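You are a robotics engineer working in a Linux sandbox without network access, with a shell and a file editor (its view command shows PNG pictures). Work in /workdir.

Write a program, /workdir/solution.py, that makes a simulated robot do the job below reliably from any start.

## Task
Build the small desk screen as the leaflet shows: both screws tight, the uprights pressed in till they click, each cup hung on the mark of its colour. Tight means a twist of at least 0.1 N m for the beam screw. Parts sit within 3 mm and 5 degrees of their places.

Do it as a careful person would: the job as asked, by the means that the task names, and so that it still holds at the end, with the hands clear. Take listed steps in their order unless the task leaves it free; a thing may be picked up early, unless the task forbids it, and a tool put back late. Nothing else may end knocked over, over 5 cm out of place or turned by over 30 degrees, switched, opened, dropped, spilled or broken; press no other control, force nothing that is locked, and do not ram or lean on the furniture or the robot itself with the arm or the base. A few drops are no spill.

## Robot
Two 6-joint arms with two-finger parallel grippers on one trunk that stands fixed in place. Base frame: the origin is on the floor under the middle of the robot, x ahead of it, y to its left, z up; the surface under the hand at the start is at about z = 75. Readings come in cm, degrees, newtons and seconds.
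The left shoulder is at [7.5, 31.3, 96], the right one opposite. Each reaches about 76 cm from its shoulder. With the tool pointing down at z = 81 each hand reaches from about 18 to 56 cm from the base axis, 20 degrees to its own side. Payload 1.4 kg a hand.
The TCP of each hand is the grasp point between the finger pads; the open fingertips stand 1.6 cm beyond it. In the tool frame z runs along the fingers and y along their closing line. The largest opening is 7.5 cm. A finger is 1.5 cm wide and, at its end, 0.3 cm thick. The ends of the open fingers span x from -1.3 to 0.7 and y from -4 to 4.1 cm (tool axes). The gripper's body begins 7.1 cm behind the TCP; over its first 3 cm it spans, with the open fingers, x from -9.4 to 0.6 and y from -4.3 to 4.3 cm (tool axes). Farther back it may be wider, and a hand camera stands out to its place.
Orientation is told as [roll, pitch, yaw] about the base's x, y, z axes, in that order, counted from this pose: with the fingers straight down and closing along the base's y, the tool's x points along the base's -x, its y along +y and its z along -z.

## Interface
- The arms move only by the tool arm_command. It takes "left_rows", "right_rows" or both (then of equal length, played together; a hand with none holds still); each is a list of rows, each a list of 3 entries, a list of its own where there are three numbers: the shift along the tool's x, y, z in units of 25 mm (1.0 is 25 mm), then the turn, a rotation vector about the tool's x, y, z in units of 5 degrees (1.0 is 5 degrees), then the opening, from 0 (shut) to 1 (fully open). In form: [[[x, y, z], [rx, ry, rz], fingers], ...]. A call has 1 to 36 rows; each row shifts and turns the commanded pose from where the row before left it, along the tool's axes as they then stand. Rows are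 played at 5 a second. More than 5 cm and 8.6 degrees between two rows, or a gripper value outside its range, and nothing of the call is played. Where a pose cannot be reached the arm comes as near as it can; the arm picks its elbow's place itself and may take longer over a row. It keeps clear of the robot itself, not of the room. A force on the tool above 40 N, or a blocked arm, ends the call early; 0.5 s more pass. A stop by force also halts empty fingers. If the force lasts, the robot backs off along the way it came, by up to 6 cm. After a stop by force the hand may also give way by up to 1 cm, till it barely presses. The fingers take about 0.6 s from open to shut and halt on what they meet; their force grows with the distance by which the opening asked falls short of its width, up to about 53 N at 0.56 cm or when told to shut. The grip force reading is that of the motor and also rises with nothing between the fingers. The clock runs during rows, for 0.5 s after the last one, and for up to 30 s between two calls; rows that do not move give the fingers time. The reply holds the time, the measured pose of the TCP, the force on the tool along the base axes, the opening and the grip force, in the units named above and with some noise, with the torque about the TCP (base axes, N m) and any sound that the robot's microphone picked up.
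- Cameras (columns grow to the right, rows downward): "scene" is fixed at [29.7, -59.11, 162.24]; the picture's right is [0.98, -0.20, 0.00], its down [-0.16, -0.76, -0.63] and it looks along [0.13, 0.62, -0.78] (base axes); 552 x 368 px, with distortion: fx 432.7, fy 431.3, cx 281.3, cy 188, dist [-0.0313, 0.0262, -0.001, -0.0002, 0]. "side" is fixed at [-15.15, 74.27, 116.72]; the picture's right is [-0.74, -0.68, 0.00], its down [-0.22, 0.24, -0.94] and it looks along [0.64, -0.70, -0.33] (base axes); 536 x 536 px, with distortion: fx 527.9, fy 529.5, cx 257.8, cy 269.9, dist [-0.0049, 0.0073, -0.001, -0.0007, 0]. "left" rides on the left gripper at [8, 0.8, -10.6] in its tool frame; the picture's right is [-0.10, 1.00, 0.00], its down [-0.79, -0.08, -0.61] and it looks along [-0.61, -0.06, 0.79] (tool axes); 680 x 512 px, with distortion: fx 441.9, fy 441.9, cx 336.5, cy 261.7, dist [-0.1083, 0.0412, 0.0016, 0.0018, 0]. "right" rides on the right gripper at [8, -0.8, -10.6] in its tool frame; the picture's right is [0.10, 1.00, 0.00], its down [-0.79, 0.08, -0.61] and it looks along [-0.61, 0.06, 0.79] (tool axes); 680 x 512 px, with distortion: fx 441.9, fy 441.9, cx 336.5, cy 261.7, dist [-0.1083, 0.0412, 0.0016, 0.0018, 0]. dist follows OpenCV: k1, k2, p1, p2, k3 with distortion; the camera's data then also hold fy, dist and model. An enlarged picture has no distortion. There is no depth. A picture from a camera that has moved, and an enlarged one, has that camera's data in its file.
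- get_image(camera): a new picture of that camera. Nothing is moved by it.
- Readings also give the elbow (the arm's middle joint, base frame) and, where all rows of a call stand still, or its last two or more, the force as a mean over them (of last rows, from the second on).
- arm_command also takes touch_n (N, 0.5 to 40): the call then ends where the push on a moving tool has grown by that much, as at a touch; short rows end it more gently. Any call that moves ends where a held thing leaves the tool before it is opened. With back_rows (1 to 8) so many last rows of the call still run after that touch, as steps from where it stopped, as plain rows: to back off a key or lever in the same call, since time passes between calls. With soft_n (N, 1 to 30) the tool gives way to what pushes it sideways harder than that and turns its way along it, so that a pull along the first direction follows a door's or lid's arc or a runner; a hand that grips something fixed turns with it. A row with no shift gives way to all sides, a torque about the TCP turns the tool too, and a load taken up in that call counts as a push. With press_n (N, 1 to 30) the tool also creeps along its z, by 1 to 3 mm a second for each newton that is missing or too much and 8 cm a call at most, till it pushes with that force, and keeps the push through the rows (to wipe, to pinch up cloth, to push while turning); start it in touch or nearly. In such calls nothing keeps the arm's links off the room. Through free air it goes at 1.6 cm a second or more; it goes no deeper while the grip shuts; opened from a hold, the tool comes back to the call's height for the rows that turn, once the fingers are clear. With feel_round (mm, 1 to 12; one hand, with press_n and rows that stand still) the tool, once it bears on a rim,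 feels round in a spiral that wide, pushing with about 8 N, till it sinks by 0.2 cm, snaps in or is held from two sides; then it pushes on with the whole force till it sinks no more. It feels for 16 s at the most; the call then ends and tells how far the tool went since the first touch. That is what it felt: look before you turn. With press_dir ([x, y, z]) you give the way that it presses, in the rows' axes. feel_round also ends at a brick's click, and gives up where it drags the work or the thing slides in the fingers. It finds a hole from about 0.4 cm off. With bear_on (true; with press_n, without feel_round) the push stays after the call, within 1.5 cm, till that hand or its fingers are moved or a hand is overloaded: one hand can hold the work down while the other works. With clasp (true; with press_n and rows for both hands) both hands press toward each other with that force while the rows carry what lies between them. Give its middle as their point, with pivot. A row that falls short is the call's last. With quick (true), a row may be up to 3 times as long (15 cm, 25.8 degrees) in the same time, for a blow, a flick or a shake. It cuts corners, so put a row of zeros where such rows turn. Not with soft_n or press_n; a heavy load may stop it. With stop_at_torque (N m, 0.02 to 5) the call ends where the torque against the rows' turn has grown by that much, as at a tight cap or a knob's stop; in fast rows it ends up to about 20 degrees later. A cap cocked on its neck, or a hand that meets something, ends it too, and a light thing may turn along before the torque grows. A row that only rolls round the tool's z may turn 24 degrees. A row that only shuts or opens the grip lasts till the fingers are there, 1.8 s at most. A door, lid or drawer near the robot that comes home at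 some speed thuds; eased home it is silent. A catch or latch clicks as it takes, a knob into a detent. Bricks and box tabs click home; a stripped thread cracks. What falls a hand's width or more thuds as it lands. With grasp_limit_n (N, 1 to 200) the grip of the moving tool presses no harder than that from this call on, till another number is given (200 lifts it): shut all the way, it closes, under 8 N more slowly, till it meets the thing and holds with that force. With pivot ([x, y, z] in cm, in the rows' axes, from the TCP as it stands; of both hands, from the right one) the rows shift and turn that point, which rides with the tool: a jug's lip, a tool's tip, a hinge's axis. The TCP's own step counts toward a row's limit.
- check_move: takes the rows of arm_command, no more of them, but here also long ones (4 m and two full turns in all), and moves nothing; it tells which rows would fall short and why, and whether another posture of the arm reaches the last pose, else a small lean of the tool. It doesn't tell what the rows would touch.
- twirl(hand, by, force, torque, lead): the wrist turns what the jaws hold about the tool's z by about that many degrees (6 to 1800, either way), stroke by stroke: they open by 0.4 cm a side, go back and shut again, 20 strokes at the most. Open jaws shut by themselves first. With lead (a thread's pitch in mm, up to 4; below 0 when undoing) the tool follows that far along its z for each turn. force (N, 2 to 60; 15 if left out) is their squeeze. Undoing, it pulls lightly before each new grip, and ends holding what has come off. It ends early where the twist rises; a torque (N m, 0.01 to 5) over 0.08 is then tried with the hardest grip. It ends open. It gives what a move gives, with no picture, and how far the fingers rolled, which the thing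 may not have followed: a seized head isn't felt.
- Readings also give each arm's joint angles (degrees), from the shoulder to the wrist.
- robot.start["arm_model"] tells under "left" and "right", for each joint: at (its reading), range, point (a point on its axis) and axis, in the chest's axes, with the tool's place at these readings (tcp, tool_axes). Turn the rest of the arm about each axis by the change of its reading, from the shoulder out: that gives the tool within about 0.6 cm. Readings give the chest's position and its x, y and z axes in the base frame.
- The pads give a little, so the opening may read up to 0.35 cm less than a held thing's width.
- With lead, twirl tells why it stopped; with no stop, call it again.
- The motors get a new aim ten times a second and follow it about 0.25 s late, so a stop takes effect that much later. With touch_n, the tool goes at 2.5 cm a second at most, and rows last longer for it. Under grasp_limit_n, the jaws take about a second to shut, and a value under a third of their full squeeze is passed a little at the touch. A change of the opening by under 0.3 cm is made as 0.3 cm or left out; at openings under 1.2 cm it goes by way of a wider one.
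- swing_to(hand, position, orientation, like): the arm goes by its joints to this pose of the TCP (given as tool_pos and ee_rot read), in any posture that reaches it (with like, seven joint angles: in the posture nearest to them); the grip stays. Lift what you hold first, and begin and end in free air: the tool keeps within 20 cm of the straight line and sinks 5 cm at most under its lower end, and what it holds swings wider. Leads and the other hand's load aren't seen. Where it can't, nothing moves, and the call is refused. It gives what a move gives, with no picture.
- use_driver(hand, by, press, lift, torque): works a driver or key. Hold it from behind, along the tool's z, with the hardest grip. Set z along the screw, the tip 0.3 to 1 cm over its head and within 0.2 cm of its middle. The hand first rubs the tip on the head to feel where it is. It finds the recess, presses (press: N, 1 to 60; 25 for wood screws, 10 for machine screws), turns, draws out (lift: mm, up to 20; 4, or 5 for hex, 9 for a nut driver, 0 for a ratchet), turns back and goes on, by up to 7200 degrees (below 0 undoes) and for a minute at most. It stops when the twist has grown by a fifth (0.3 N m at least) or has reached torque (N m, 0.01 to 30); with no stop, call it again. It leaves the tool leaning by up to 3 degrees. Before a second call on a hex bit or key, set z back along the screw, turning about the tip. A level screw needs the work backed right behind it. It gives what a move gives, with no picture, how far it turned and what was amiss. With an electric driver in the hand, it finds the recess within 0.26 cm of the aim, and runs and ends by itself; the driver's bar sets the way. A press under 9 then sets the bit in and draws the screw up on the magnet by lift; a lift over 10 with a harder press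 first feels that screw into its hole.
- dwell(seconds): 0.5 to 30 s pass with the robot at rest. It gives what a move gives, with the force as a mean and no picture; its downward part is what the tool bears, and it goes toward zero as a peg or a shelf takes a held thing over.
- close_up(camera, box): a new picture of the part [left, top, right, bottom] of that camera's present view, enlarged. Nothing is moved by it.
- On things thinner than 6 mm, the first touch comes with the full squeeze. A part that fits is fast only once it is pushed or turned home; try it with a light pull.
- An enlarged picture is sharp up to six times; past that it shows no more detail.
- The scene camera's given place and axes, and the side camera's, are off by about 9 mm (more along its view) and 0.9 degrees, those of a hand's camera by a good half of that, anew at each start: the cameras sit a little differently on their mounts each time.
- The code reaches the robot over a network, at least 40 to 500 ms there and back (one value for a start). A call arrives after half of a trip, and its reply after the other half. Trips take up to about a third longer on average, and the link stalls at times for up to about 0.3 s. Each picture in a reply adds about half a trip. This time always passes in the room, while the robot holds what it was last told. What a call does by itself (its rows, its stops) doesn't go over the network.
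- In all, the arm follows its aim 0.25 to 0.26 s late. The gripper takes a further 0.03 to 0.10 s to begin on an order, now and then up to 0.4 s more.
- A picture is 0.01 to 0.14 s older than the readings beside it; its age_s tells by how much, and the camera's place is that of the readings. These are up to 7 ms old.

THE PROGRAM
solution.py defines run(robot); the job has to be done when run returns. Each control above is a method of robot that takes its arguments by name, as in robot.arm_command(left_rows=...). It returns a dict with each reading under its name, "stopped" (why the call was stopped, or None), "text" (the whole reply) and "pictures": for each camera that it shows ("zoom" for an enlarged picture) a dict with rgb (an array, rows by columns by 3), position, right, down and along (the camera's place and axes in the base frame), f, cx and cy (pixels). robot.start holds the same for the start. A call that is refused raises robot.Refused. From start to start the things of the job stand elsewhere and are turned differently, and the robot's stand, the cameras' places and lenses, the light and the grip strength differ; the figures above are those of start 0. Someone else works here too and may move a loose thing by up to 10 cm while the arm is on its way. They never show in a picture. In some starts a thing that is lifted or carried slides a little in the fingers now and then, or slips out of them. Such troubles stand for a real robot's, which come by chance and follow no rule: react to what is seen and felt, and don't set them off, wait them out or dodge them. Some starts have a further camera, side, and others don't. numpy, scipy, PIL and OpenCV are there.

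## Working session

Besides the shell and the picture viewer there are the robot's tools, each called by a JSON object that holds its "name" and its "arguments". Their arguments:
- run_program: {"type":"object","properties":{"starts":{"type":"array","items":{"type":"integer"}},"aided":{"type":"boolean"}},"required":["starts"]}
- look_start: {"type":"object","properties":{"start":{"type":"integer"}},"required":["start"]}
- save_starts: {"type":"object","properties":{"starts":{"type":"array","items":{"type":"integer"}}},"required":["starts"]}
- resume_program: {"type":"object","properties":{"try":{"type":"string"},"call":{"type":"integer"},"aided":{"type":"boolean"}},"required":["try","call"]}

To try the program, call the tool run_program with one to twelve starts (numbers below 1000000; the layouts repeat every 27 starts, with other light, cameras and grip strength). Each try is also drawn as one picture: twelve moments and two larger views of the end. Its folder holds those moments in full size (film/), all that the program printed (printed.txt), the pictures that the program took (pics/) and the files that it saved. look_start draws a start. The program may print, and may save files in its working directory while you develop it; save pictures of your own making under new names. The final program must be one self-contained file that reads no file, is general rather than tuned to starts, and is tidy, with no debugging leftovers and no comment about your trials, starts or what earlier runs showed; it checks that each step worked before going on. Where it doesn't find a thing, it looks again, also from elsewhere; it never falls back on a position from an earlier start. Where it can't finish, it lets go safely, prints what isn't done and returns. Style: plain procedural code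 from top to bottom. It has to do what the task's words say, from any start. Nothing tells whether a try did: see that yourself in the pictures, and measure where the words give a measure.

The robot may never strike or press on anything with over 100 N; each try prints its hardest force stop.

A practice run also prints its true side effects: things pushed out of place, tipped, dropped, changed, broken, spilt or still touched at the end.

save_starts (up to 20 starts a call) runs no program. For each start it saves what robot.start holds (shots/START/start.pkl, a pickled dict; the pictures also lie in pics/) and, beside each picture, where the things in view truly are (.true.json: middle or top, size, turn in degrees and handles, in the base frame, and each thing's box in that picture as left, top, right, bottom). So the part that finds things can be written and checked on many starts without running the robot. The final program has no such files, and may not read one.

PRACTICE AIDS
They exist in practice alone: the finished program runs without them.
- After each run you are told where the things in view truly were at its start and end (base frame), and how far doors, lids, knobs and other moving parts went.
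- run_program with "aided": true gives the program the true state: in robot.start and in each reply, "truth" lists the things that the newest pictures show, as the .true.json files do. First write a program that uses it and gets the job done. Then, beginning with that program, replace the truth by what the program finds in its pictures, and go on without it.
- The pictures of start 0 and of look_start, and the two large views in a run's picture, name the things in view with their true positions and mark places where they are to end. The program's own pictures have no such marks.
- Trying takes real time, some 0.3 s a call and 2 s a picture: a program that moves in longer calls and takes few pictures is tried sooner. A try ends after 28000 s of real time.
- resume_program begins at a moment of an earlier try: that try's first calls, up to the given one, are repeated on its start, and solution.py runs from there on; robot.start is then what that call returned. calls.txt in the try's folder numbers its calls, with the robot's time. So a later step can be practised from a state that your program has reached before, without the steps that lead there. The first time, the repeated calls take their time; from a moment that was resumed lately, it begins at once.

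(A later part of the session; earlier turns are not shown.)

```bash
cd /workdir/dev; cat find.py move.py plan.py
```

```text
from belief import *
# ---------------------------------------------------------------- finding and following things in pictures
# A colour is told against the table's: log red over green, log blue over green, log brightness,
# then how far its hue and its brightness may stray.

COLOURS = {"grey": (-0.16, 0.20, 0.12, 0.07, 0.35), "white": (-0.15, 0.23, 0.58, 0.07, 0.3), "dark": (-0.17, 0.27, -0.55, 0.08, 0.6),
           "teal": (-0.69, 0.24, 0, 0.2, 0.7), "brown": (0.13, 0.08, -0.13, 0.06, 0.5), "beige": (-0.09, 0.11, 0.44, 0.06, 0.3),
           "wood": (0.11, -0.11, 0.14, 0.07, 0.4), "blue": (-0.72, 0.77, 0.1, 0.3, 1), "yellow": (0.08, -1.1, 0.2, 0.5, 1),
           "red": (0.9, 0.14, 0.2, 0.35, 1), "slate": (-0.17, 0.25, -0.35, 0.09, 0.9)}
TABLE_TOP = np.array([[17, -55], [82, 68]])
FURNITURE = {"table": box((19, -90, 60), (100, 90, TABLE)), "shelf": box((-40, -70, 60), (14.5, 70, 90.5)),
             "trunk": box((-40, -15, 60), (9, 15, 150)), "leaflet": box((67, -40, TABLE), (95, 11, 108)),
             "screwdriver": box((60, -44, TABLE), (70, -12, 78.3))}
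GLIMPSES = {}
FIT_FLOOR = np.diag(np.repeat([0.008, 0.03], 3) ** 2)


def solids_in_view(hand, skip=None):
    """Everything that may hide something, in the axes of this hand's camera."""
    solids = [solid for other in HANDS for solid in body_solids(arm_frames(other), ARM[other]["width"], other != hand)]
    for name in PLACE:
        if name != skip:
            T = where(name)
            solids += [(T,) + solid for solid in SHAPES[name]["solids"]]
    to_camera = inverse(camera_pose(hand))
    return [(to_camera @ solid[0],) + solid[1:] for solid in solids]


def rays_through(view, pixels):
    lens = np.array([[view["f"][0], 0, view["centre"][0]], [0, view["f"][1], view["centre"][1]], [0, 0, 1]])
    flat = cv2.undistortPoints(np.asarray(pixels, float)[:, None, :], lens, view["dist"])[:, 0]
    return np.c_[flat, np.ones(len(flat))]


def points_at_height(camera, rays, height):
    rays = rays @ camera[:3, :3].T
    return camera[:3, 3] + rays * ((height - camera[2, 3]) / np.minimum(rays[:, 2], -0.05))[:, None]


def on_table(points):
    return ((points[..., :2] > TABLE_TOP[0]) & (points[..., :2] < TABLE_TOP[1])).all(-1)


def bare_pixels(hand, view):
    """A mask, at a quarter of the size, of where no known thing stands before the table, and one of the table itself."""
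    rows, columns = np.mgrid[2:view["size"][1]:4, 2:view["size"][0]:4]
    camera = camera_pose(hand)
    points = points_at_height(camera, rays_through(view, np.c_[columns.ravel(), rows.ravel()]), TABLE)
    furniture = [(inverse(camera),) + FURNITURE[key] for key in ("shelf", "leaflet")]
    bare = ~hidden(apply(inverse(camera), points), solids_in_view(hand) + furniture)
    return bare.reshape(rows.shape), (bare & on_table(points)).reshape(rows.shape)


def colour_shades(hand, view):
    """The picture's colours against the table's, at a quarter of the size."""
    level = np.log(cv2.blur(view["smooth"], (3, 3))[2::4, 2::4] + 3)
    shades = np.dstack([level[..., 0] - level[..., 1], level[..., 2] - level[..., 1], level.max(2)])
    table = bare_pixels(hand, view)[1]
    return shades - np.median(shades[table] if table.sum() > 200 else shades.reshape(-1, 3), axis=0)


def colour_match(shades, colour):
    red, blue, bright, hue_room, bright_room = COLOURS[colour]
    miss = (((shades - (red, blue, bright)) / (hue_room, hue_room, bright_room)) ** 2).sum(-1)
    return 1 / (1 + (miss / 2) ** 2)


def quarter_lookup(image, at):
    u, v = np.moveaxis(np.clip(at / 4, 0, np.array(image.shape[1::-1]) - 1).astype(int), -1, 0)
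    return image[v, u]


def pose_scores(view, bare, matches, outline, rows, poses, width):
    """How well edges and colours bear out each of many poses, given in the camera's axes."""
    R, p = poses[:, :3, :3].transpose(0, 2, 1), poses[:, None, :3, 3]
    sight = unit(-p @ poses[:, :3, :3] - rows[:, :3])
    round_side = ~rows[:, 6:9].any(1)
    facing = round_side | (np.maximum((sight * rows[:, 6:9]).sum(-1), (sight * rows[:, 9:12]).sum(-1)) > 0.04)
    out = np.where(round_side[:, None], unit(np.cross(rows[:, 3:6], sight)), unit(rows[:, 6:9] + rows[:, 9:12]))
    points, tangent = (rows[:, :3] + rows[:, 12:13] * out) @ R + p, rows[:, 3:6] @ R
    at = project(view, points)
    along = tangent[..., :2] * points[..., 2:] - points[..., :2] * tangent[..., 2:]
    near = 1 / (1 + (edge_misses(view, at, along[..., ::-1] * [-1, 1]) / width) ** 2)
    shown = ((at > 0) & (at < view["size"])).all(-1) & quarter_lookup(bare, at)
    weight = facing * abs(rows[:, 13])
    edge_score = (np.where(shown, near, 0.35) * weight).sum(1) / weight.sum(1)
    colour_score = 0
    for colour, spots, share in outline["patches"]:
        at = project(view, spots @ R + p)
        shown = ((at > 0) & (at < view["size"])).all(-1) & quarter_lookup(bare, at)
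        colour_score += share * np.where(shown, quarter_lookup(matches[colour], at), 0.3).mean(1)
    return edge_score * colour_score / sum(share for _, _, share in outline["patches"])


def likely_places(hand, view, shades, bare, name, rest):
    """The best few places for a thing that lies as the pose rest says, but anywhere and turned any way."""
    outline, camera = SHAPES[name], camera_pose(hand)
    matches = {colour: colour_match(shades, colour) * bare for colour, _, _ in outline["patches"]}
    colour, spots, _ = outline["patches"][0]
    pixels = np.argwhere(matches[colour] > 0.5)[:, ::-1] * 4 + 2
    if len(pixels) < 6:
        return []
    spots = apply(rest, spots[RANDOM.integers(len(spots), size=3000)])
    hits = points_at_height(camera, rays_through(view, pixels[RANDOM.integers(len(pixels), size=3000)]), spots[:, 2])
    yaws = RANDOM.uniform(-180, 180, 3000)
    guesses = np.c_[(hits - (flat_poses(np.c_[0 * hits[:, :2], yaws])[:, :3, :3] @ spots[..., None])[..., 0])[:, :2], yaws]
    guesses = guesses[on_table(guesses)]
    if len(guesses) < 30:
        return []
    rows = outline["edges"][RANDOM.permutation(len(outline["edges"]))[:110]]
    length = np.ptp(apply(rest, rows[:, :3])[:, :2], axis=0).max()
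    scores = pose_scores(view, bare, matches, outline, rows[:50], inverse(camera) @ flat_poses(guesses) @ rest, 10)
    guesses = guesses[np.argsort(-scores)[:24]]
    for stride, width in ((2, 8), (1.5, 6), (1, 5), (0.6, 4), (0.4, 3), (0.2, 3)):
        steps = RANDOM.normal(size=(24, 30, 3)) * RANDOM.uniform(0.1, 1, (24, 30, 3)) * stride * [max(1, length / 12), 1, 120 / length]
        steps[:, 0] = 0
        steps[..., :2] = steps[..., :2] @ flat_poses(guesses)[:, :2, :2].transpose(0, 2, 1)
        tries = guesses[:, None, :] + steps
        scores = pose_scores(view, bare, matches, outline, rows, inverse(camera) @ flat_poses(tries.reshape(-1, 3)) @ rest, width)
        scores = scores.reshape(24, 30)
        guesses, scores = tries[np.arange(24), scores.argmax(1)], scores.max(1)
    best = []
    for k in np.argsort(-scores):
        distinct = all(np.hypot(*(guesses[k] - other)[:2]) > 1.5 or abs(wrap(guesses[k][2] - other[2], outline["period"] or 1)) > 20 for other in best)
        if scores[k] > max(0.2, 0.7 * scores.max()) and distinct:
            best.append(guesses[k])
    trace("   likely", name, scores.max(), best[:3])  #dbg
    return [flat_poses(guess) @ rest for guess in best[:3]]


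def camera_rates(hand, name):
    rates = error_rates(hand)
    rates[:, SLOT[hand, "mount"]] = carry_over(camera_pose(hand))
    return carry_over(inverse(where(name))) @ (error_rates(name) - rates)


def fit_outline(views, outline, expected, rates, solids, cover=None):
    """Fit an outline to the pictures near where the filter expects it, without changing the filter."""
    cover = rates @ COVER @ rates.T + FIT_FLOOR if cover is None else cover
    T = search_pose(views[0], outline, expected, cover, solids, RANDOM)
    T, matrix, vector, share, count = refine_pose(views, outline, T, expected, cover, solids)
    soften = np.linalg.inv(np.eye(6) + matrix @ FIT_FLOOR)
    move = gap(expected, T)
    return {"rates": rates, "matrix": soften @ matrix, "vector": soften @ (vector + matrix @ move), "pose": T,
            "share": share, "count": count, "surprise": move @ np.linalg.solve(cover, move)}


def fit_thing(hand, views, name, cover=None):
    expected = inverse(camera_pose(hand)) @ where(name)
    return fit_outline(views, SHAPES[name], expected, camera_rates(hand, name), solids_in_view(hand, name), cover)


def colour_fit(hand, view, shades, name, T):
    """For a thing at T (in the camera's axes): how well its worst patch has its colour, and whether all are in plain sight."""
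    solids, matches, plain = solids_in_view(hand, name), [], True
    for colour, spots, _ in SHAPES[name]["patches"]:
        points = apply(T, spots)
        shown = in_picture(view, points, 8) & ~hidden(points, solids)
        plain &= shown.mean() > 0.7 and unit(points.mean(0)) @ camera_pose(hand)[2, :3] < -0.5
        if shown.mean() > 0.3:
            matches.append(colour_match(quarter_lookup(shades, project(view, points[shown])), colour).mean())
    return min(matches, default=1.0), plain


def follow(hand, views, name, least=0.5, slip=None):
    """Correct the filter by what the pictures show of a thing; tells the share of its outline that was there.

    If the thing may have slipped, slip is the covariance of that, and a clearly better fit within it is taken.
    """
    fit = fit_thing(hand, views, name)
    if slip is not None and (fit["share"] < 0.8 or fit["surprise"] > 20):
        wide = fit_thing(hand, views, name, fit["rates"] @ COVER @ fit["rates"].T + FIT_FLOOR + slip)
        if wide["share"] > max(0.6, 0.12 + fit["share"] * (fit["surprise"] < 40)):
            trace("  SLIPPED", name, fit["share"], fit["surprise"], wide["share"], gap(inverse(camera_pose(hand)) @ where(name), wide["pose"]))  #dbg
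            COVER[SLOT[name], SLOT[name]] += slip
            fit = wide
    good = fit["count"] >= 12 and fit["share"] >= least and fit["surprise"] < 40
    trace("   follow", hand, name, fit["count"], fit["share"], fit["surprise"], gap(inverse(camera_pose(hand)) @ where(name), fit["pose"]), "" if good else "REJECT") if fit["count"] else 0  #dbg
    if good:
        learn(fit["rates"], fit["matrix"], fit["vector"])
    return fit["share"] if good else 0.0


def follow_fingers(hand, view):
    """The fingers in a hand's own picture tell how its camera sits on the mount."""
    expected, rates = inverse(ARM[hand]["mount"]), np.zeros((6, len(COVER)))
    rates[:, SLOT[hand, "mount"]] = -carry_over(ARM[hand]["mount"])
    fit = fit_outline([view], finger_outline(hand, ARM[hand]["width"]), expected, rates, [])
    trace("   fingers", hand, fit["count"], fit["share"], fit["surprise"], gap(camera_mount(hand), inverse(fit["pose"])))  #dbg
    if fit["share"] > 0.5:
        soften = np.linalg.inv(np.eye(6) + 25 * fit["matrix"] @ FIT_FLOOR)
        learn(rates, soften @ fit["matrix"], soften @ fit["vector"])


def discover(hand, view, shades, name, rests):
    """Search a picture for a thing whose place is not known, and believe in it if outline and colours fit.

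    A thing that fits but is not all in plain sight is only noted among the glimpses.
    """
    bare, best = bare_pixels(hand, view)[0], (0.55, None, None, False)
    for place in [place for rest in rests for place in likely_places(hand, view, shades, bare, name, rest)]:
        believe(name, None, place, np.zeros(6))
        loosen_flat(name, 2.5, 5)
        rates, sight = camera_rates(hand, name), unit((inverse(place) @ camera_pose(hand))[:3, 3])
        across = np.zeros((6, 6))
        across[:3, :3] = (np.eye(3) - np.outer(sight, sight)) / 0.7 ** 2
        fit = fit_thing(hand, [view], name, np.linalg.inv(np.linalg.inv(rates @ COVER @ rates.T + FIT_FLOOR) + across))
        colour, plain = colour_fit(hand, view, shades, name, fit["pose"])
        merit = fit["share"] * min(1, 0.5 + colour) * (fit["surprise"] < 25) * (fit["count"] >= 10)
        trace("   discover", name, place[:2, 3], yaw_of(place), fit["count"], "share", fit["share"], "colour", colour, plain, fit["surprise"], "merit", merit)  #dbg
        best = max(best, (merit, place, fit, plain and fit["count"] > 20), key=lambda entry: entry[0])
        forget(name)
    merit, place, fit, plain = best
    if plain and merit > 0.7:
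        believe(name, None, place, np.zeros(6))
        loosen_flat(name, 2.5, 5)
        learn(fit["rates"], fit["matrix"], fit["vector"])
    elif fit:
        GLIMPSES.setdefault(name, []).append((merit * fit["count"] ** 0.3, place))
from find import *
# ---------------------------------------------------------------- driving the soft joints
# A joint moves only once its aim leads it by more than its friction. Long moves carry that lead
# along; the last millimetres are made by short pulses, after which the aim returns to rest.

FRICTION = np.array([0.4, 1.1, 0.9, 0.7, 0.6, 0.6])
REST_LEAD = np.array([0, -0.15, -0.15, 0, 0, 0])
STIFFNESS = 100 * np.radians([80, 80, 80, 16, 16, 16])
PULSE_FLOOR = np.array([1.0, 1.7, 1.5, 1.0, 1.1, 1.1])
PULSE_GAIN = np.array([0.35, 0.35, 0.65, 0.33, 0.4, 0.4])
JOINT_SETS = [[3, 4, 5], [0, 3, 4, 5], [1, 3, 4, 5], [0, 1, 3, 4, 5], [0, 1, 2, 3, 4, 5]]
SHOULDER, ELBOW = np.eye(6)[1:3]
OPEN = 7.5
WEIGHT = {"beam": 3.0, "rail": 1.2, "cup": 0.5, "slat": 0.6}


def begin_driving(robot):
    for hand in HANDS:
        ARM[hand].update(grip=OPEN, held=0, dropped=False, threshold=np.array([PULSE_FLOOR] * 2))
        take_aim(robot, hand)


def take_readings(reply):
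    for hand in HANDS:
        arm_has_moved(hand, read_joints(reply, hand))
        ARM[hand]["width"] = reply[hand + "_opening"]
    return reply


def force_lead(hand, read, force, point):
    """The lead of the aim that makes a point of the tool (in the tool's axes) push with this force."""
    frames = link_frames(hand, read)
    return force @ joint_rates(frames, shift(*apply(frames[6], point)))[:3] * np.degrees(1) / STIFFNESS


def rest_aim(hand, read):
    """The aim under which the arm, with its load, stays at these readings."""
    name = held_by(hand)
    load = force_lead(hand, read, WEIGHT.get(kind_of(name), 0) * Z, PLACE[name][:3, 3]) if name else 0
    return read + REST_LEAD + load


def take_aim(robot, hand):
    """In free air, set the aim anew after a call that has left it unknown."""
    aim = np.clip(rest_aim(hand, ARM[hand]["read"]), LOWEST + 1, HIGHEST - 1)
    T = link_frames(hand, aim)[6]
    R = T[:3, :3] @ DOWN
    angles = np.degrees([np.arctan2(R[2, 1], R[2, 2]), -np.arcsin(R[2, 0]), np.arctan2(R[1, 0], R[0, 0])])
    try:
        take_readings(robot.swing_to(hand=hand, position=T[:3, 3].tolist(), orientation=angles.tolist()))
        ARM[hand].update(aim=aim, lost=False)
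    except robot.Refused:
        trace("REFUSED swing", hand, aim)  #dbg
        ARM[hand].update(aim=ARM[hand].get("aim", aim), lost=False)


def play(robot, hand, aims, **options):
    """Send the arm through a list of aims, one row each, or more where a row would be too long."""
    arm, rows, ends = ARM[hand], [], []
    for aim in np.clip(aims, LOWEST - 1, HIGHEST + 1):
        last = ends[-1] if ends else arm["aim"]
        step = gap(link_frames(hand, last)[6], link_frames(hand, aim)[6])
        pieces = 1 + int(max(np.linalg.norm(step[:3]) / 4.5, np.linalg.norm(step[3:]) / 8))
        frames = link_frames(hand, np.linspace(last, aim, pieces + 1))[6]
        for before, after, end in zip(frames, frames[1:], np.linspace(last, aim, pieces + 1)[1:]):
            step = gap(before, after)
            rows.append([(step[:3] / 2.5).tolist(), (step[3:] / 5).tolist(), arm["grip"] / OPEN])
            ends.append(end)
    for first in range(0, len(rows), 36):
        reply = take_readings(robot.arm_command(**{hand + "_rows": rows[first:first + 36]}, **options))
        arm["aim"] = ends[first:first + 36][-1]
        if reply["stopped"]:
            trace("STOPPED", hand, reply["stopped"])  #dbg
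            arm["aim"] = rest_aim(hand, arm["read"])
            arm["dropped"] |= "left the tool" in reply["stopped"]
            break
    arm["lost"] |= bool(reply["stopped"])
    return reply


def set_grip(robot, hand, width, **options):
    ARM[hand]["grip"] = float(np.clip(width, 0, OPEN))
    return play(robot, hand, [ARM[hand]["aim"]] * 2, **options)


def track(robot, hand, reads, push=0 * Z):
    """Move through a list of joint readings, a row each, pushing with a force on the way."""
    arm, reads = ARM[hand], np.array(reads)
    ahead = np.gradient(np.vstack([arm["read"], reads]), axis=0)[1:] if len(reads) > 1 else reads - arm["read"]
    heading = np.clip(ahead * len(reads) / 0.25, -1, 1)
    aims = [rest_aim(hand, read) + FRICTION * sign + force_lead(hand, read, push, 0 * Z) for read, sign in zip(reads, heading)]
    first = aims[0] - reads[0] + arm["read"]
    for read in reads[:-1]:
        arm_has_moved(hand, read)
    reply = play(robot, hand, [first] + aims + [aims[-1], aims[-1] if push.any() else rest_aim(hand, reads[-1])])
    trace("  track", hand, len(reads), "miss", arm["read"] - reads[-1], *([held_by(hand), force_lead(hand, arm["read"], Z, PLACE[held_by(hand)][:3, 3])] if held_by(hand) else []))  #dbg
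    return reply


def relax(robot, hand):
    return play(robot, hand, np.linspace(ARM[hand]["aim"], rest_aim(hand, ARM[hand]["read"]), 4)[1:])


def straight_way(hand, start, goal, count):
    move = gap(start, goal)
    return reading_for(hand, np.array([start @ nudge(move * part) for part in np.linspace(0, 1, count + 1)[1:]]))


def glide(robot, hand, goal, stride=0.8, push=0 * Z):
    """Move the tool along a straight line, by about stride cm a row."""
    move = gap(where(hand), goal)
    count = 2 + int(max(np.linalg.norm(move[:3]), np.linalg.norm(move[3:]) / 3) / stride)
    return track(robot, hand, straight_way(hand, where(hand), goal, count)[0], push)


def pulse(robot, hand, wanted):
    """Tap the joints on by small angles, and learn from the outcome how hard each has to be tapped."""
    arm = ARM[hand]
    before, sign = arm["read"], np.sign(wanted) * (abs(wanted) > 0.012)
    size = np.minimum(abs(wanted + arm["play"] + sign * PLAY), 0.45)
    slot = (sign > 0).astype(int), np.arange(6)
    rest, tap = rest_aim(hand, before), sign * (arm["threshold"][slot] + size / PULSE_GAIN)
    play(robot, hand, [rest + tap * (1 - ELBOW), rest] + [rest, rest + tap * ELBOW, rest] * bool(tap @ ELBOW))
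    short = np.clip(size - sign * (arm["read"] - before), -0.15, 0.1) * abs(sign)
    arm["threshold"][slot] = np.clip(arm["threshold"][slot] + 0.5 * short / PULSE_GAIN, 0.5 * PULSE_FLOOR, 1.7 * PULSE_FLOOR)
    trace("    pulse", hand, sign * size, "got", arm["read"] - before, "thr", arm["threshold"][slot] / PULSE_FLOOR)  #dbg


def settle(robot, hand, goal, tip, room, tries=10):
    """Pulse until the frame tip, which rides on the tool, is at goal; room is the miss allowed along and about its axes.

    The wrist's joints answer a pulse best, so the others are used only where it can't do without them.
    """
    for attempt in range(tries + 1):
        frames = arm_frames(hand)
        miss = gap(frames[6] @ tip, goal) / room
        trace("   settle", hand, miss * room)  #dbg
        if np.linalg.norm(miss) < 1.2 or attempt == tries:
            return np.linalg.norm(miss) < 2
        for joints in JOINT_SETS:
            rates, wanted = joint_rates(frames, frames[6] @ tip)[:, joints] / np.array(room)[:, None], np.zeros(6)
            wanted[joints] = np.linalg.solve(rates.T @ rates + 0.5 * np.eye(len(joints)), rates.T @ miss)
            if np.linalg.norm(miss - rates @ wanted[joints]) < 0.9:
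                break
        pulse(robot, hand, wanted)
from move import *
# ---------------------------------------------------------------- keeping clear

FIXTURES = {}
HOME = np.array([0, 0, 105, 65, 0, 0])


def outer_points(name):
    """Points on a thing's edges, about a centimetre apart."""
    points = SHAPES[name]["edges"][:, :3]
    return points[np.unique((points / 1.2).round(), axis=0, return_index=True)[1]]


def thing_distance(points, T, solids):
    """Distance of each point from a group of solids; far points get their distance from the box round it."""
    local = apply(inverse(T), points)
    low, high = np.min([solid[0] for solid in solids], 0), np.max([solid[1] for solid in solids], 0)
    distance = solid_distance(local, low, high, ())
    near = distance < 4
    distance[near] = np.min([solid_distance(local[near], *solid) for solid in solids], 0)
    return distance


def sphere_distance(points, centres, radii):
    flat = points.reshape(-1, 3)
    squares = (flat * flat).sum(1)[:, None] - 2 * flat @ centres.T + (centres * centres).sum(1)
    return (np.sqrt(np.maximum(squares, 0)) - radii).min(1).reshape(points.shape[:-1])


def surroundings(hand, skip=()):
    """What a hand has to keep clear of, as (pose, solids)."""
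    groups = [(np.eye(4), [solid]) for key, solid in FURNITURE.items() if key not in skip]
    groups += [group for key, group in FIXTURES.items() if key not in skip]
    return groups + [(where(name), SHAPES[name]["solids"]) for name in PLACE if name not in skip and not (hand and CARRIER[name] == hand)]


def clearance(hand, reads, width, groups, load=None, others=None):
    """For each set of readings, how near the arm and its load (points in the tool's axes) come to anything."""
    frames = arm_frames(hand, reads)
    points, radii = body_spheres(frames, width)
    nearest = np.full(len(reads), 99.0)
    if load is not None:
        load = load @ frames[6][:, :3, :3].transpose(0, 2, 1) + frames[6][:, None, :3, 3]
        nearest = (np.linalg.norm(load[:, ::3, None] - points[:, None, -11:], axis=-1) - radii[-11:]).min((1, 2))
        points, radii = np.concatenate([points, load], 1), np.r_[radii, np.zeros(load.shape[1])]
    other = OTHER[hand]
    for read in [ARM[other]["read"]] if others is None else others:
        centres, sizes = body_spheres(arm_frames(other, read), ARM[other]["width"])
        nearest = np.minimum(nearest, (sphere_distance(points, centres[::2], sizes[::2] + 1) - radii).min(1))
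    for T, solids in groups:
        nearest = np.minimum(nearest, (thing_distance(points, T, solids) - radii).min(1))
    return nearest


def load_points(hand):
    name = held_by(hand)
    return apply(PLACE[name], outer_points(name)) if name else None


def joint_distance(a, b):
    return np.linalg.norm((a - b) * [0.8, 0.7, 0.6, 0.45, 0.45, 0.45], axis=-1)


def find_way(hand, goal, margin):
    """Corners of a path in joint space that keeps a margin from everything, save near its two ends."""
    start, groups, load = ARM[hand]["read"], surroundings(hand), load_points(hand)
    width = max(ARM[hand]["width"], ARM[hand]["grip"])
    ends = clearance(hand, np.array([start, goal]), width, groups, load) - 0.2

    def free(reads):
        needed = np.minimum(ends[0] + 0.12 * joint_distance(reads, start), ends[1] + 0.12 * joint_distance(reads, goal))
        return clearance(hand, reads, width, groups, load) >= np.minimum(needed, margin)

    def passable(a, b):
        reads = np.linspace(a, b, 3 + int(joint_distance(a, b) / 1.5))
        return free(reads[2::4]).all() and free(reads).all()

    if passable(start, goal):
        return [start, goal]
    for spread in (12, 25, 40):
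        along = np.clip(RANDOM.uniform(-0.3, 1.3, (250, 1)), 0, 1)
        nodes = start + along * (goal - start) + RANDOM.normal(size=(250, 6)) * RANDOM.uniform(0.3, 1, (250, 1)) * spread
        nodes = np.clip(nodes, LOWEST + [4, 4, 25, 4, 4, 4], HIGHEST - 4)
        nodes = np.vstack([start, goal, nodes[free(nodes)][:80]])
        cost, passed = joint_distance(nodes[:, None], nodes[None]) + 3, set()
        for _ in range(120):
            lengths, before = dijkstra(cost, indices=0, return_predecessors=True)
            if np.isinf(lengths[1]):
                break
            way = [1]
            while way[0]:
                way.insert(0, before[way[0]])
            for a, b in zip(way, way[1:]):
                if (a, b) not in passed and not passable(nodes[a], nodes[b]):
                    cost[a, b] = cost[b, a] = np.inf
                    break
                passed.add((a, b))
            else:
                return nodes[way]
    return None


def travel(robot, hand, goal):
    """Go through free air to these joint readings; tells whether the arm got there."""
    if ARM[hand]["lost"]:
        take_aim(robot, hand)
    corners = next((way for way in (find_way(hand, goal, margin) for margin in (2.5, 1.4)) if way is not None), None)
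    trace("  travel", hand, goal, "corners", None if corners is None else len(corners))  #dbg
    if corners is None:
        return False
    reads = []
    for a, b in zip(corners, corners[1:]):
        part = np.linspace(0, 1, 4 + int(joint_distance(a, b) / (2.2 if held_by(hand) else 3.2)))[1:, None]
        reads += list(a + (b - a) * (part - 0.8 * np.sin(2 * np.pi * part) / (2 * np.pi)))
    arrived = not track(robot, hand, reads)["stopped"]
    take_aim(robot, hand)
    return arrived
```

```bash
cd /workdir/dev; cat look.py survey.py grasp.py
```

```text
from plan import *
# ---------------------------------------------------------------- looking


def take_view(robot, hand):
    for arm in HANDS:
        loosen((arm, "slack"), np.full(6, 0.025))
    return make_view(robot.get_image(camera=hand)["pictures"][hand])


def take_close_views(robot, hand, view, spots):
    """Enlarged pictures round spots, each a point of the room and a radius."""
    views = []
    for point, radius in spots:
        point = apply(inverse(camera_pose(hand)), [point])
        half = np.clip(radius * view["f"][0] / max(point[0, 2], 1), 45, 200) * view["size"] / view["size"][1]
        if in_picture(view, point)[0] and half[1] < 200:
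            middle = np.clip(project(view, point)[0], half, view["size"] - half)
            corners = np.r_[middle - half, middle + half].round().astype(int).tolist()
            views.append(make_view(robot.close_up(camera=hand, box=corners)["pictures"]["zoom"]))
    return views


def look(robot, hand, names, spots=()):
    """Take pictures with one hand and follow these things in them; tells the share of each that was seen."""
    view = take_view(robot, hand)
    views = [view] + take_close_views(robot, hand, view, spots)
    shares = {name: follow(hand, views, name, 0.5, grip_slip(name, 0.6, 5) if CARRIER[name] in HANDS else None) for name in names}
    show(hand, views)  #dbg
    return shares


def viewpoint(hand, points, distances, steepness, others=None, across=None, skip=(), margin=3.5):
    """Joint readings from which the hand's camera sees the points well, or None.

    The camera looks down at about the given steepness, across a given direction if one is given,
    and the arm keeps clear of the other one at each of the readings others.
    """
    count, middle = 6000, np.mean(points, 0)
    azimuth, rise = RANDOM.uniform(-np.pi, np.pi, count), np.radians(np.clip(RANDOM.normal(steepness, 15, count), 8, 88))
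    sight = np.c_[np.cos(azimuth) * np.cos(rise), np.sin(azimuth) * np.cos(rise), -np.sin(rise)]
    distance = RANDOM.uniform(*distances, count)
    right = unit(np.cross(sight, Z))
    cameras = np.zeros((count, 4, 4)) + np.eye(4)
    aside = Rotation.from_euler("zyx", RANDOM.normal((0, 0, -17), (30, 14, 6), (count, 3)), degrees=True).as_matrix()
    cameras[:, :3, :3] = np.stack([right, np.cross(sight, right), sight], -1) @ aside
    cameras[:, :3, 3] = middle - sight * distance[:, None]
    reads, room = reading_for(hand, cameras @ inverse(ARM[hand]["mount"]))
    local = (np.array(points) - cameras[:, None, :3, 3]) @ cameras[:, :3, :3]
    u, v = abs(local[..., 0]) / np.maximum(local[..., 2], 1), local[..., 1] / np.maximum(local[..., 2], 1)
    framed = ((u < 0.7) & (abs(v) < 0.54) & ((v < -0.16) | (u > 0.22 + 0.8 * v + ARM[hand]["width"] / 26))).mean(1)
    merit = 3 * framed - distance / 30 - abs(np.degrees(rise) - steepness) / 50
    merit -= (joint_distance(reads, ARM[hand]["read"]) + joint_distance(reads, HOME)) / 150
    if across is not None:
        merit += abs(np.cross(unit(sight * [1, 1, 0]), unit(across * [1, 1, 0]))[:, 2])
    order = [k for k in np.argsort(-merit) if room[k] > 5][:250]
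    if not order:
        return None
    clear = clearance(hand, reads[order], ARM[hand]["width"], surroundings(hand), load_points(hand), others) > margin
    other = OTHER[hand]
    solids = body_solids(arm_frames(other, None if others is None else others[0]), ARM[other]["width"], True)
    solids += [(where(name),) + solid for name in PLACE if name not in skip for solid in SHAPES[name]["solids"]]
    order = np.array(order)[clear][:30]
    for k in order:
        merit[k] -= 3 * hidden(local[k], [(inverse(cameras[k]) @ solid[0],) + solid[1:] for solid in solids]).mean()
    trace("  viewpoint", hand, middle, clear.sum(), *([] if not len(order) else [cameras[max(order, key=merit.__getitem__)][:3, 3], merit[order].max(), framed[max(order, key=merit.__getitem__)]]))  #dbg
    return reads[max(order, key=merit.__getitem__)] if len(order) else None
from look import *
# ---------------------------------------------------------------- looking for things

LAID_OUT = ["foot", "beam", "rail", *CUPS, *SLATS[::-1], *SPACERS, "group"]
ZONES = [("left", 58, 5), ("right", 38, -14), ("left", 60, 33), ("right", 52, -20), ("left", 35, 30)]
TUMBLES = {"spacer": [(X, 0), (X, 90)], "screw": [(X, 83)], "upright": [(X, 90), (Y, 90)], "slat": [(X, 90), (X, 0)],
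           "beam": [(X, 0), (X, 90)], "rail": [(X, 0), (X, 90), (X, -90), (X, 180)], "cup": [(X, 0), (X, 90), (Y, 90), (Y, -90)]}


def lying_ways(name):
    """The ways in which a part can come to lie on the bare table."""
    turns = [spin(*tumble) for tumble in TUMBLES.get(kind_of(name), [(X, 0)])]
    edges = SHAPES[name]["edges"]
    return [shift(z=TABLE - (apply(T, edges[:, :3])[:, 2] - edges[:, 12] * edges[:, 6:9].any(1)).min()) @ T for T in turns]


def search_from(robot, hand, points, distances, wanted, across=None):
    """Look at these points of the table, follow the known things there and search for the wanted ones."""
    goal = viewpoint(hand, points, distances, 55, across=across, margin=2.2)
    if goal is None or not travel(robot, hand, goal):
        return
    view = take_view(robot, hand)
    for name in list(PLACE):
        follow(hand, [view], name, 0.65)
    shades = colour_shades(hand, view)
    for name, ways in wanted.items():
        if name not in PLACE:
            discover(hand, view, shades, name, ways)
    show(hand, [view])  #dbg


def zone_points(x, y, depth=9, width=21):
    return [(x + a * depth, y + b * width, TABLE + 2) for a, b in product((-1, 0, 1), repeat=2)]


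def nearer_hand(point):
    hand = "left" if point[1] > 0 else "right"
    return OTHER[hand] if held_by(hand) else hand


def seek(robot, wanted, zones, rounds=3):
    """Search the zones for things, given with the ways they may lie, and look closer at whatever was only glimpsed."""
    GLIMPSES.clear()
    for number, (hand, points) in enumerate(rounds * zones):
        if all(name in PLACE for name in wanted):
            break
        search_from(robot, hand, points, (30, 60), wanted, None if number < len(zones) else RANDOM.normal(size=3))
        for name in list(wanted) * ((number + 1) % len(zones) == 0):
            for _, place in sorted(GLIMPSES.pop(name, []), key=lambda glimpse: -glimpse[0])[:2]:
                if name not in PLACE:
                    points = apply(place, 1.15 * outer_points(name))
                    search_from(robot, nearer_hand(place[:3, 3]), points[RANDOM.integers(len(points), size=24)], (22, 55), wanted)
    return all(name in PLACE for name in wanted)


def ungroup(base, riders):
    """Tell a thing and the parts that ride on it apart."""
    believe(base, "group", np.eye(4), np.zeros(6))
    attach(base, None)
    forget("group")
    for name, place in riders.items():
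        believe(name, base, place, [0.05, 0.05, 0.03, 1, 1, 2] if base == "block" else [0.04, 0.04, 0.04, 0.3, 0.3, 0.3])


def table_zones():
    return [(hand, zone_points(x, y)) for hand, x, y in ZONES]


def survey(robot):
    """Find all the parts, keeping above whatever may stand on the table."""
    FIXTURES["unseen"] = (np.eye(4), [box((24, -55, TABLE), (80, 60, 93))])
    for hand in HANDS:
        set_grip(robot, hand, 5)
        follow_fingers(hand, take_view(robot, hand))
        set_grip(robot, hand, 0.5)
    SHAPES["group"] = group_shape("block", FITTINGS)
    if not seek(robot, {name: [shift(z=TABLE + 0.6 * (name in SLATS))] for name in LAID_OUT}, table_zones()):
        return False
    ungroup("block", {name: shift(*offset) for name, offset in FITTINGS.items()})
    FIXTURES["rest"] = (sorted(map(where, SLATS), key=lambda T: T[0, 3])[1], REST)
    del FIXTURES["unseen"]
    return True


def find_again(robot, name):
    """Search for a thing that is no longer where it was, together with what rides on it; first near that place."""
    last = where(name)
    riders = {other: PLACE[other] for other in PLACE if CARRIER[other] == name}
    ways = [shift(z=last[2, 3])] * (CARRIER[name] is None and tilt_of(last) < 8)
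    ways += [way for way in lying_ways(name) if not ways or name != "foot" and abs(way - ways[0]).max() > 0.2]
    top = max(apply(where(other), outer_points(other))[:, 2].max() for other in [name, *riders])
    points = apply(last, outer_points(name))
    low, high = points.min(0) - 10, points.max(0) + 10
    FIXTURES["unseen"] = (np.eye(4), [box(low, (*high[:2], top if CARRIER[name] is None else TABLE + 7))])
    for other in [*riders, name]:
        forget(other)
    target = "group" if riders else name
    if riders:
        SHAPES["group"] = group_shape(name, {other: place[:3, 3] for other, place in riders.items()})
    near = zone_points(*last[:2, 3], *(high - low)[:2] / 3)
    zones = [(hand, near) for hand in (nearer_hand(last[:3, 3]), nearer_hand(last[:3, 3] + 20 * Y))]
    trace("FIND AGAIN", name, last[:3, 3])  #dbg
    for hand in HANDS:
        set_grip(robot, hand, 0.5)
    found = seek(robot, {target: ways}, zones[:1], 2) or seek(robot, {target: ways}, zones[1:] + table_zones(), 2)
    if found and riders:
        ungroup(name, riders)
    del FIXTURES["unseen"]
    trace("FOUND", name, found, *([where(name)[:3, 3], tilt_of(where(name)), against_truth()] if found else []))  #dbg
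    return found
from survey import *
# ---------------------------------------------------------------- choosing how to hold a part

WORKABLE = 1.0


def grasp_pose(point, heading, lean):
    """The tool at a point of a part, closing across the heading and leaning so that the fingers point along it."""
    return shift(*point) @ spin(Z, heading) @ spin(Y, -lean) @ pose(DOWN)


def tip_depth(lean):
    """How far the lowest corner of the fingers lies below the TCP."""
    return 1.65 * np.cos(np.radians(lean)) + 0.72 * abs(np.sin(np.radians(lean)))


def grasps_of(name):
    """Ways to hold a part, each as the tool's pose on it, the width between the fingers and how much it is disliked."""
    kind, ways = kind_of(name), []
    if kind == "foot":
        for heading, lean in product(range(0, 360, 10), range(0, 51, 5)):
            ways.append((grasp_pose((STUD, 0, tip_depth(lean) + 1.3), heading, lean) @ shift(0.3), 1.2, lean / 20))
    if kind == "spacer":
        for heading, lean, back in product(range(0, 360, 10), range(0, 56, 5), (0, 0.6)):
            point = turn(Z, heading) @ (-back - 0.8 * np.sin(np.radians(lean)), 0, tip_depth(lean) + 0.4 + lean / 60)
            ways.append((grasp_pose(point, heading, lean), 5.2, lean / 12 + 4 * back))
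    if kind == "screw":
        for heading, lean in product(range(0, 360, 10), (0, 8, 16)):
            point = turn(Z, heading) @ (-1.5 * np.sin(np.radians(lean)), 0, 1.65 * np.cos(np.radians(lean)) - 0.1)
            ways.append((grasp_pose(point, heading, lean), 1.1, lean / 3))
    if kind == "upright":
        for heading, lean, height in product((0, 180), range(-20, 61, 10), (7, 8.5, 10, 12)):
            ways.append((grasp_pose((0, 0, height), heading, lean), 2.05, abs(lean) / 20 + height / 5))
    if kind in ("beam", "rail", "slat"):
        width, spare, far = {"beam": (4.0, 0.35, 2), "rail": (2.2, 0.25, 6), "slat": (1.2, 0.8, 6)}[kind]
        for heading, lean, along in product((0, 180), range(-30, 41, 5), range(-far, far + 1, 2)):
            ways.append((grasp_pose((along, 0, tip_depth(lean) + spare), heading, lean), width, abs(lean) / 15 + 3 * abs(along) / far))
    if kind == "cup":
        half, length, top = CUPS[name]
        for heading, lean, depth in product((0, 180), range(-50, 51, 10), (0.3, 1.3)):
            ways.append((grasp_pose((0, -HOOK / 2, top - 0.4 - depth), heading + 90, lean), 2 * half, abs(lean) / 20))
            ways.append((grasp_pose((0, 0.14 - length, top - 0.4 - depth), heading, lean), 0.28, 1 + abs(lean) / 20))
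    return np.array([way[0] for way in ways]), np.array([way[1] for way in ways]), np.array([way[2] for way in ways])


def likenesses(name):
    """The turns of a part that leave it looking the same."""
    period = SHAPES[name]["period"] or 10
    return np.array([spin(Z, angle) for angle in range(0, 360, period)])


def opening_for(width):
    return min(OPEN, width + 1.4 + width / 12)


def joint_merit(hand, tools, rise):
    """The joint readings at each of many tool poses, and how good the room of the joints is there and higher up."""
    reads, room = reading_for(hand, tools)
    room = np.minimum(room, reading_for(hand, shift(z=rise) @ tools)[1] + 2)
    return reads, np.minimum(room, 16) / 2 - 4 * np.maximum(5 - room, 0)


def tool_merit(hand, tools, widths, groups, rise):
    """How good each of many tool poses is, for the joints and for the distance from things."""
    reads, merit = joint_merit(hand, tools, rise)
    widths = np.broadcast_to(widths, merit.shape)
    for width in np.unique(widths[merit > -20]):
        these = (merit > -20) & (widths == width)
        merit[these] += 20 * np.minimum(clearance(hand, reads[these], opening_for(width), groups, others=[]) - 0.05, 0)
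    return merit


def choose_grasp(hand, name, goals, rise, skip=()):
    """The best way for a hand to take a part that is to end at one of the goals."""
    tools, widths, dislike = grasps_of(name)
    first = tool_merit(hand, where(name) @ tools, widths, surroundings(hand, skip), 4)
    good = np.argsort(dislike - first)[:max(12, 600 // len(goals))]
    second = tool_merit(hand, goals[:, None] @ tools[good], widths[good], surroundings(hand, [name, *skip]), rise)
    worst = np.minimum(first[good], second)
    merit = worst + 0.2 * (first[good] + second) - dislike[good] - 10 * (worst < WORKABLE)
    goal, way = np.unravel_index(merit.argmax(), merit.shape)
    trace("  grasp", hand, name, "merit", merit.max(), first[good[way]], second[goal, way], "at", tools[good[way]][:3, 3], "lean", tilt_of(tools[good[way]] @ pose(DOWN)), widths[good[way]])  #dbg
    return {"hand": hand, "tool": tools[good[way]], "width": widths[good[way]], "goal": goals[goal],
            "merit": merit.max(), "workable": worst[goal, way] >= WORKABLE}


def best_grasp(name, goals, rise):
    return max((choose_grasp(hand, name, goals, rise) for hand in HANDS), key=lambda grasp: grasp["merit"])


def free_places(name, ways, swept):
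    """Places on the table where a part may be put down, out of the swept spheres, and how much each is disliked."""
    here, points = where(name), outer_points(name)
    places = np.c_[RANDOM.uniform((23, -50), (60, 55), (4000, 2)), RANDOM.normal(size=4000) * RANDOM.choice([12, 90], 4000)]
    poses = np.array(ways)[RANDOM.integers(len(ways), size=4000)]
    poses = flat_poses(places + [0, 0, yaw_of(here)]) @ poses
    points = points[RANDOM.permutation(len(points))[:70]] @ poses[:, :3, :3].swapaxes(1, 2) + poses[:, None, :3, 3]
    groups = surroundings(None, [name, "table"])
    nearest = np.min([thing_distance(points, *group).min(-1) for group in groups], 0)
    if swept:
        nearest = np.minimum(nearest, sphere_distance(points[:, ::2], swept[0][::5], swept[1][::5]).min(1) - 1)
    cost = np.hypot(*(places[:, :2] - here[:2, 3]).T) / 12 + np.maximum(5 - nearest, 0) + np.maximum(23 - points[..., 0].min(1), 0)
    free = (nearest > 1.8) & (points[..., 0].min(1) > 20.5) & (points[..., 1].min(1) > -58)
    return poses[free], cost[free]


def handy_grasps(hand, name, place, groups, rise):
    """A few good grasps of a part at this place, as tool poses and widths."""
    tools, widths, dislike = grasps_of(name)
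    merit = tool_merit(hand, place @ tools, widths, groups, rise)
    good = np.flatnonzero(merit > WORKABLE + 1)
    good = good[np.argsort(dislike[good] - merit[good] + RANDOM.normal(size=len(good)))[:30]]
    return tools[good], widths[good]


def choose_stopover(name, ways, seat, rise, swept=None, skip=()):
    """A place on the table to which a part can be brought now, and from which it can later go to its seat."""
    poses, cost = free_places(name, ways, swept)
    poses, cost = poses[np.argsort(cost)[:500]], np.sort(cost)[:500]
    turned = likenesses(name)[::9 if name in SPACERS + SCREWS else 1]
    legs = [[(hand, *handy_grasps(hand, name, where(name), surroundings(hand), 4)) for hand in HANDS],
            [(hand, *handy_grasps(hand, name, seat, surroundings(hand, [name, *skip]), rise)) for hand in HANDS]]
    legs = [[(hand, np.vstack(turned[:, None] @ tools), np.tile(widths, len(turned))) for hand, tools, widths in leg if len(tools)] for leg in legs]
    if not len(poses) or not all(legs):
        return None
    merit = np.min([np.max([joint_merit(hand, poses[:, None] @ tools, 4)[1].max(1) for hand, tools, _ in leg], 0) for leg in legs], 0)
    best = np.argsort(cost - merit)[:25]
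    merit = np.min([np.max([tool_merit(hand, poses[best, None] @ tools, widths, surroundings(hand, [name]), 4).max(1)
                            for hand, tools, widths in leg], 0) for leg in legs], 0)
    choice = np.argmax(merit - cost[best] - 10 * (merit < WORKABLE))
    trace("  stopover", name, poses[best[choice]][:3, 3], yaw_of(poses[best[choice]]), "merit", merit[choice], "cost", cost[best[choice]], len(poses))  #dbg
    return poses[best[choice]] if merit[choice] >= WORKABLE else None


def way_out(hand, tool, width, groups):
    """A pose some way up and back from this one that is clear of things, with a clear line between the two."""
    ends = [shift(z=up) @ tool @ shift(z=-back) for up, back in product((0, 2, 4, 6, 8), (0, 2, 4, 6, 8)) if up + back > 3]
    ways = [straight_way(hand, tool, end, 8) for end in ends]
    clear = clearance(hand, np.vstack([reads for reads, _ in ways]), width, groups, others=[]).reshape(len(ends), 8)
    room = np.array([room.min() for _, room in ways])
    length = np.array([np.linalg.norm(gap(tool, end)[:3]) for end in ends])
    return ends[np.argmax(8 * np.minimum(clear.min(1), 0.3) + np.minimum(clear[:, -1], 2) + np.minimum(room, 6) / 2 - length / 8)]
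```

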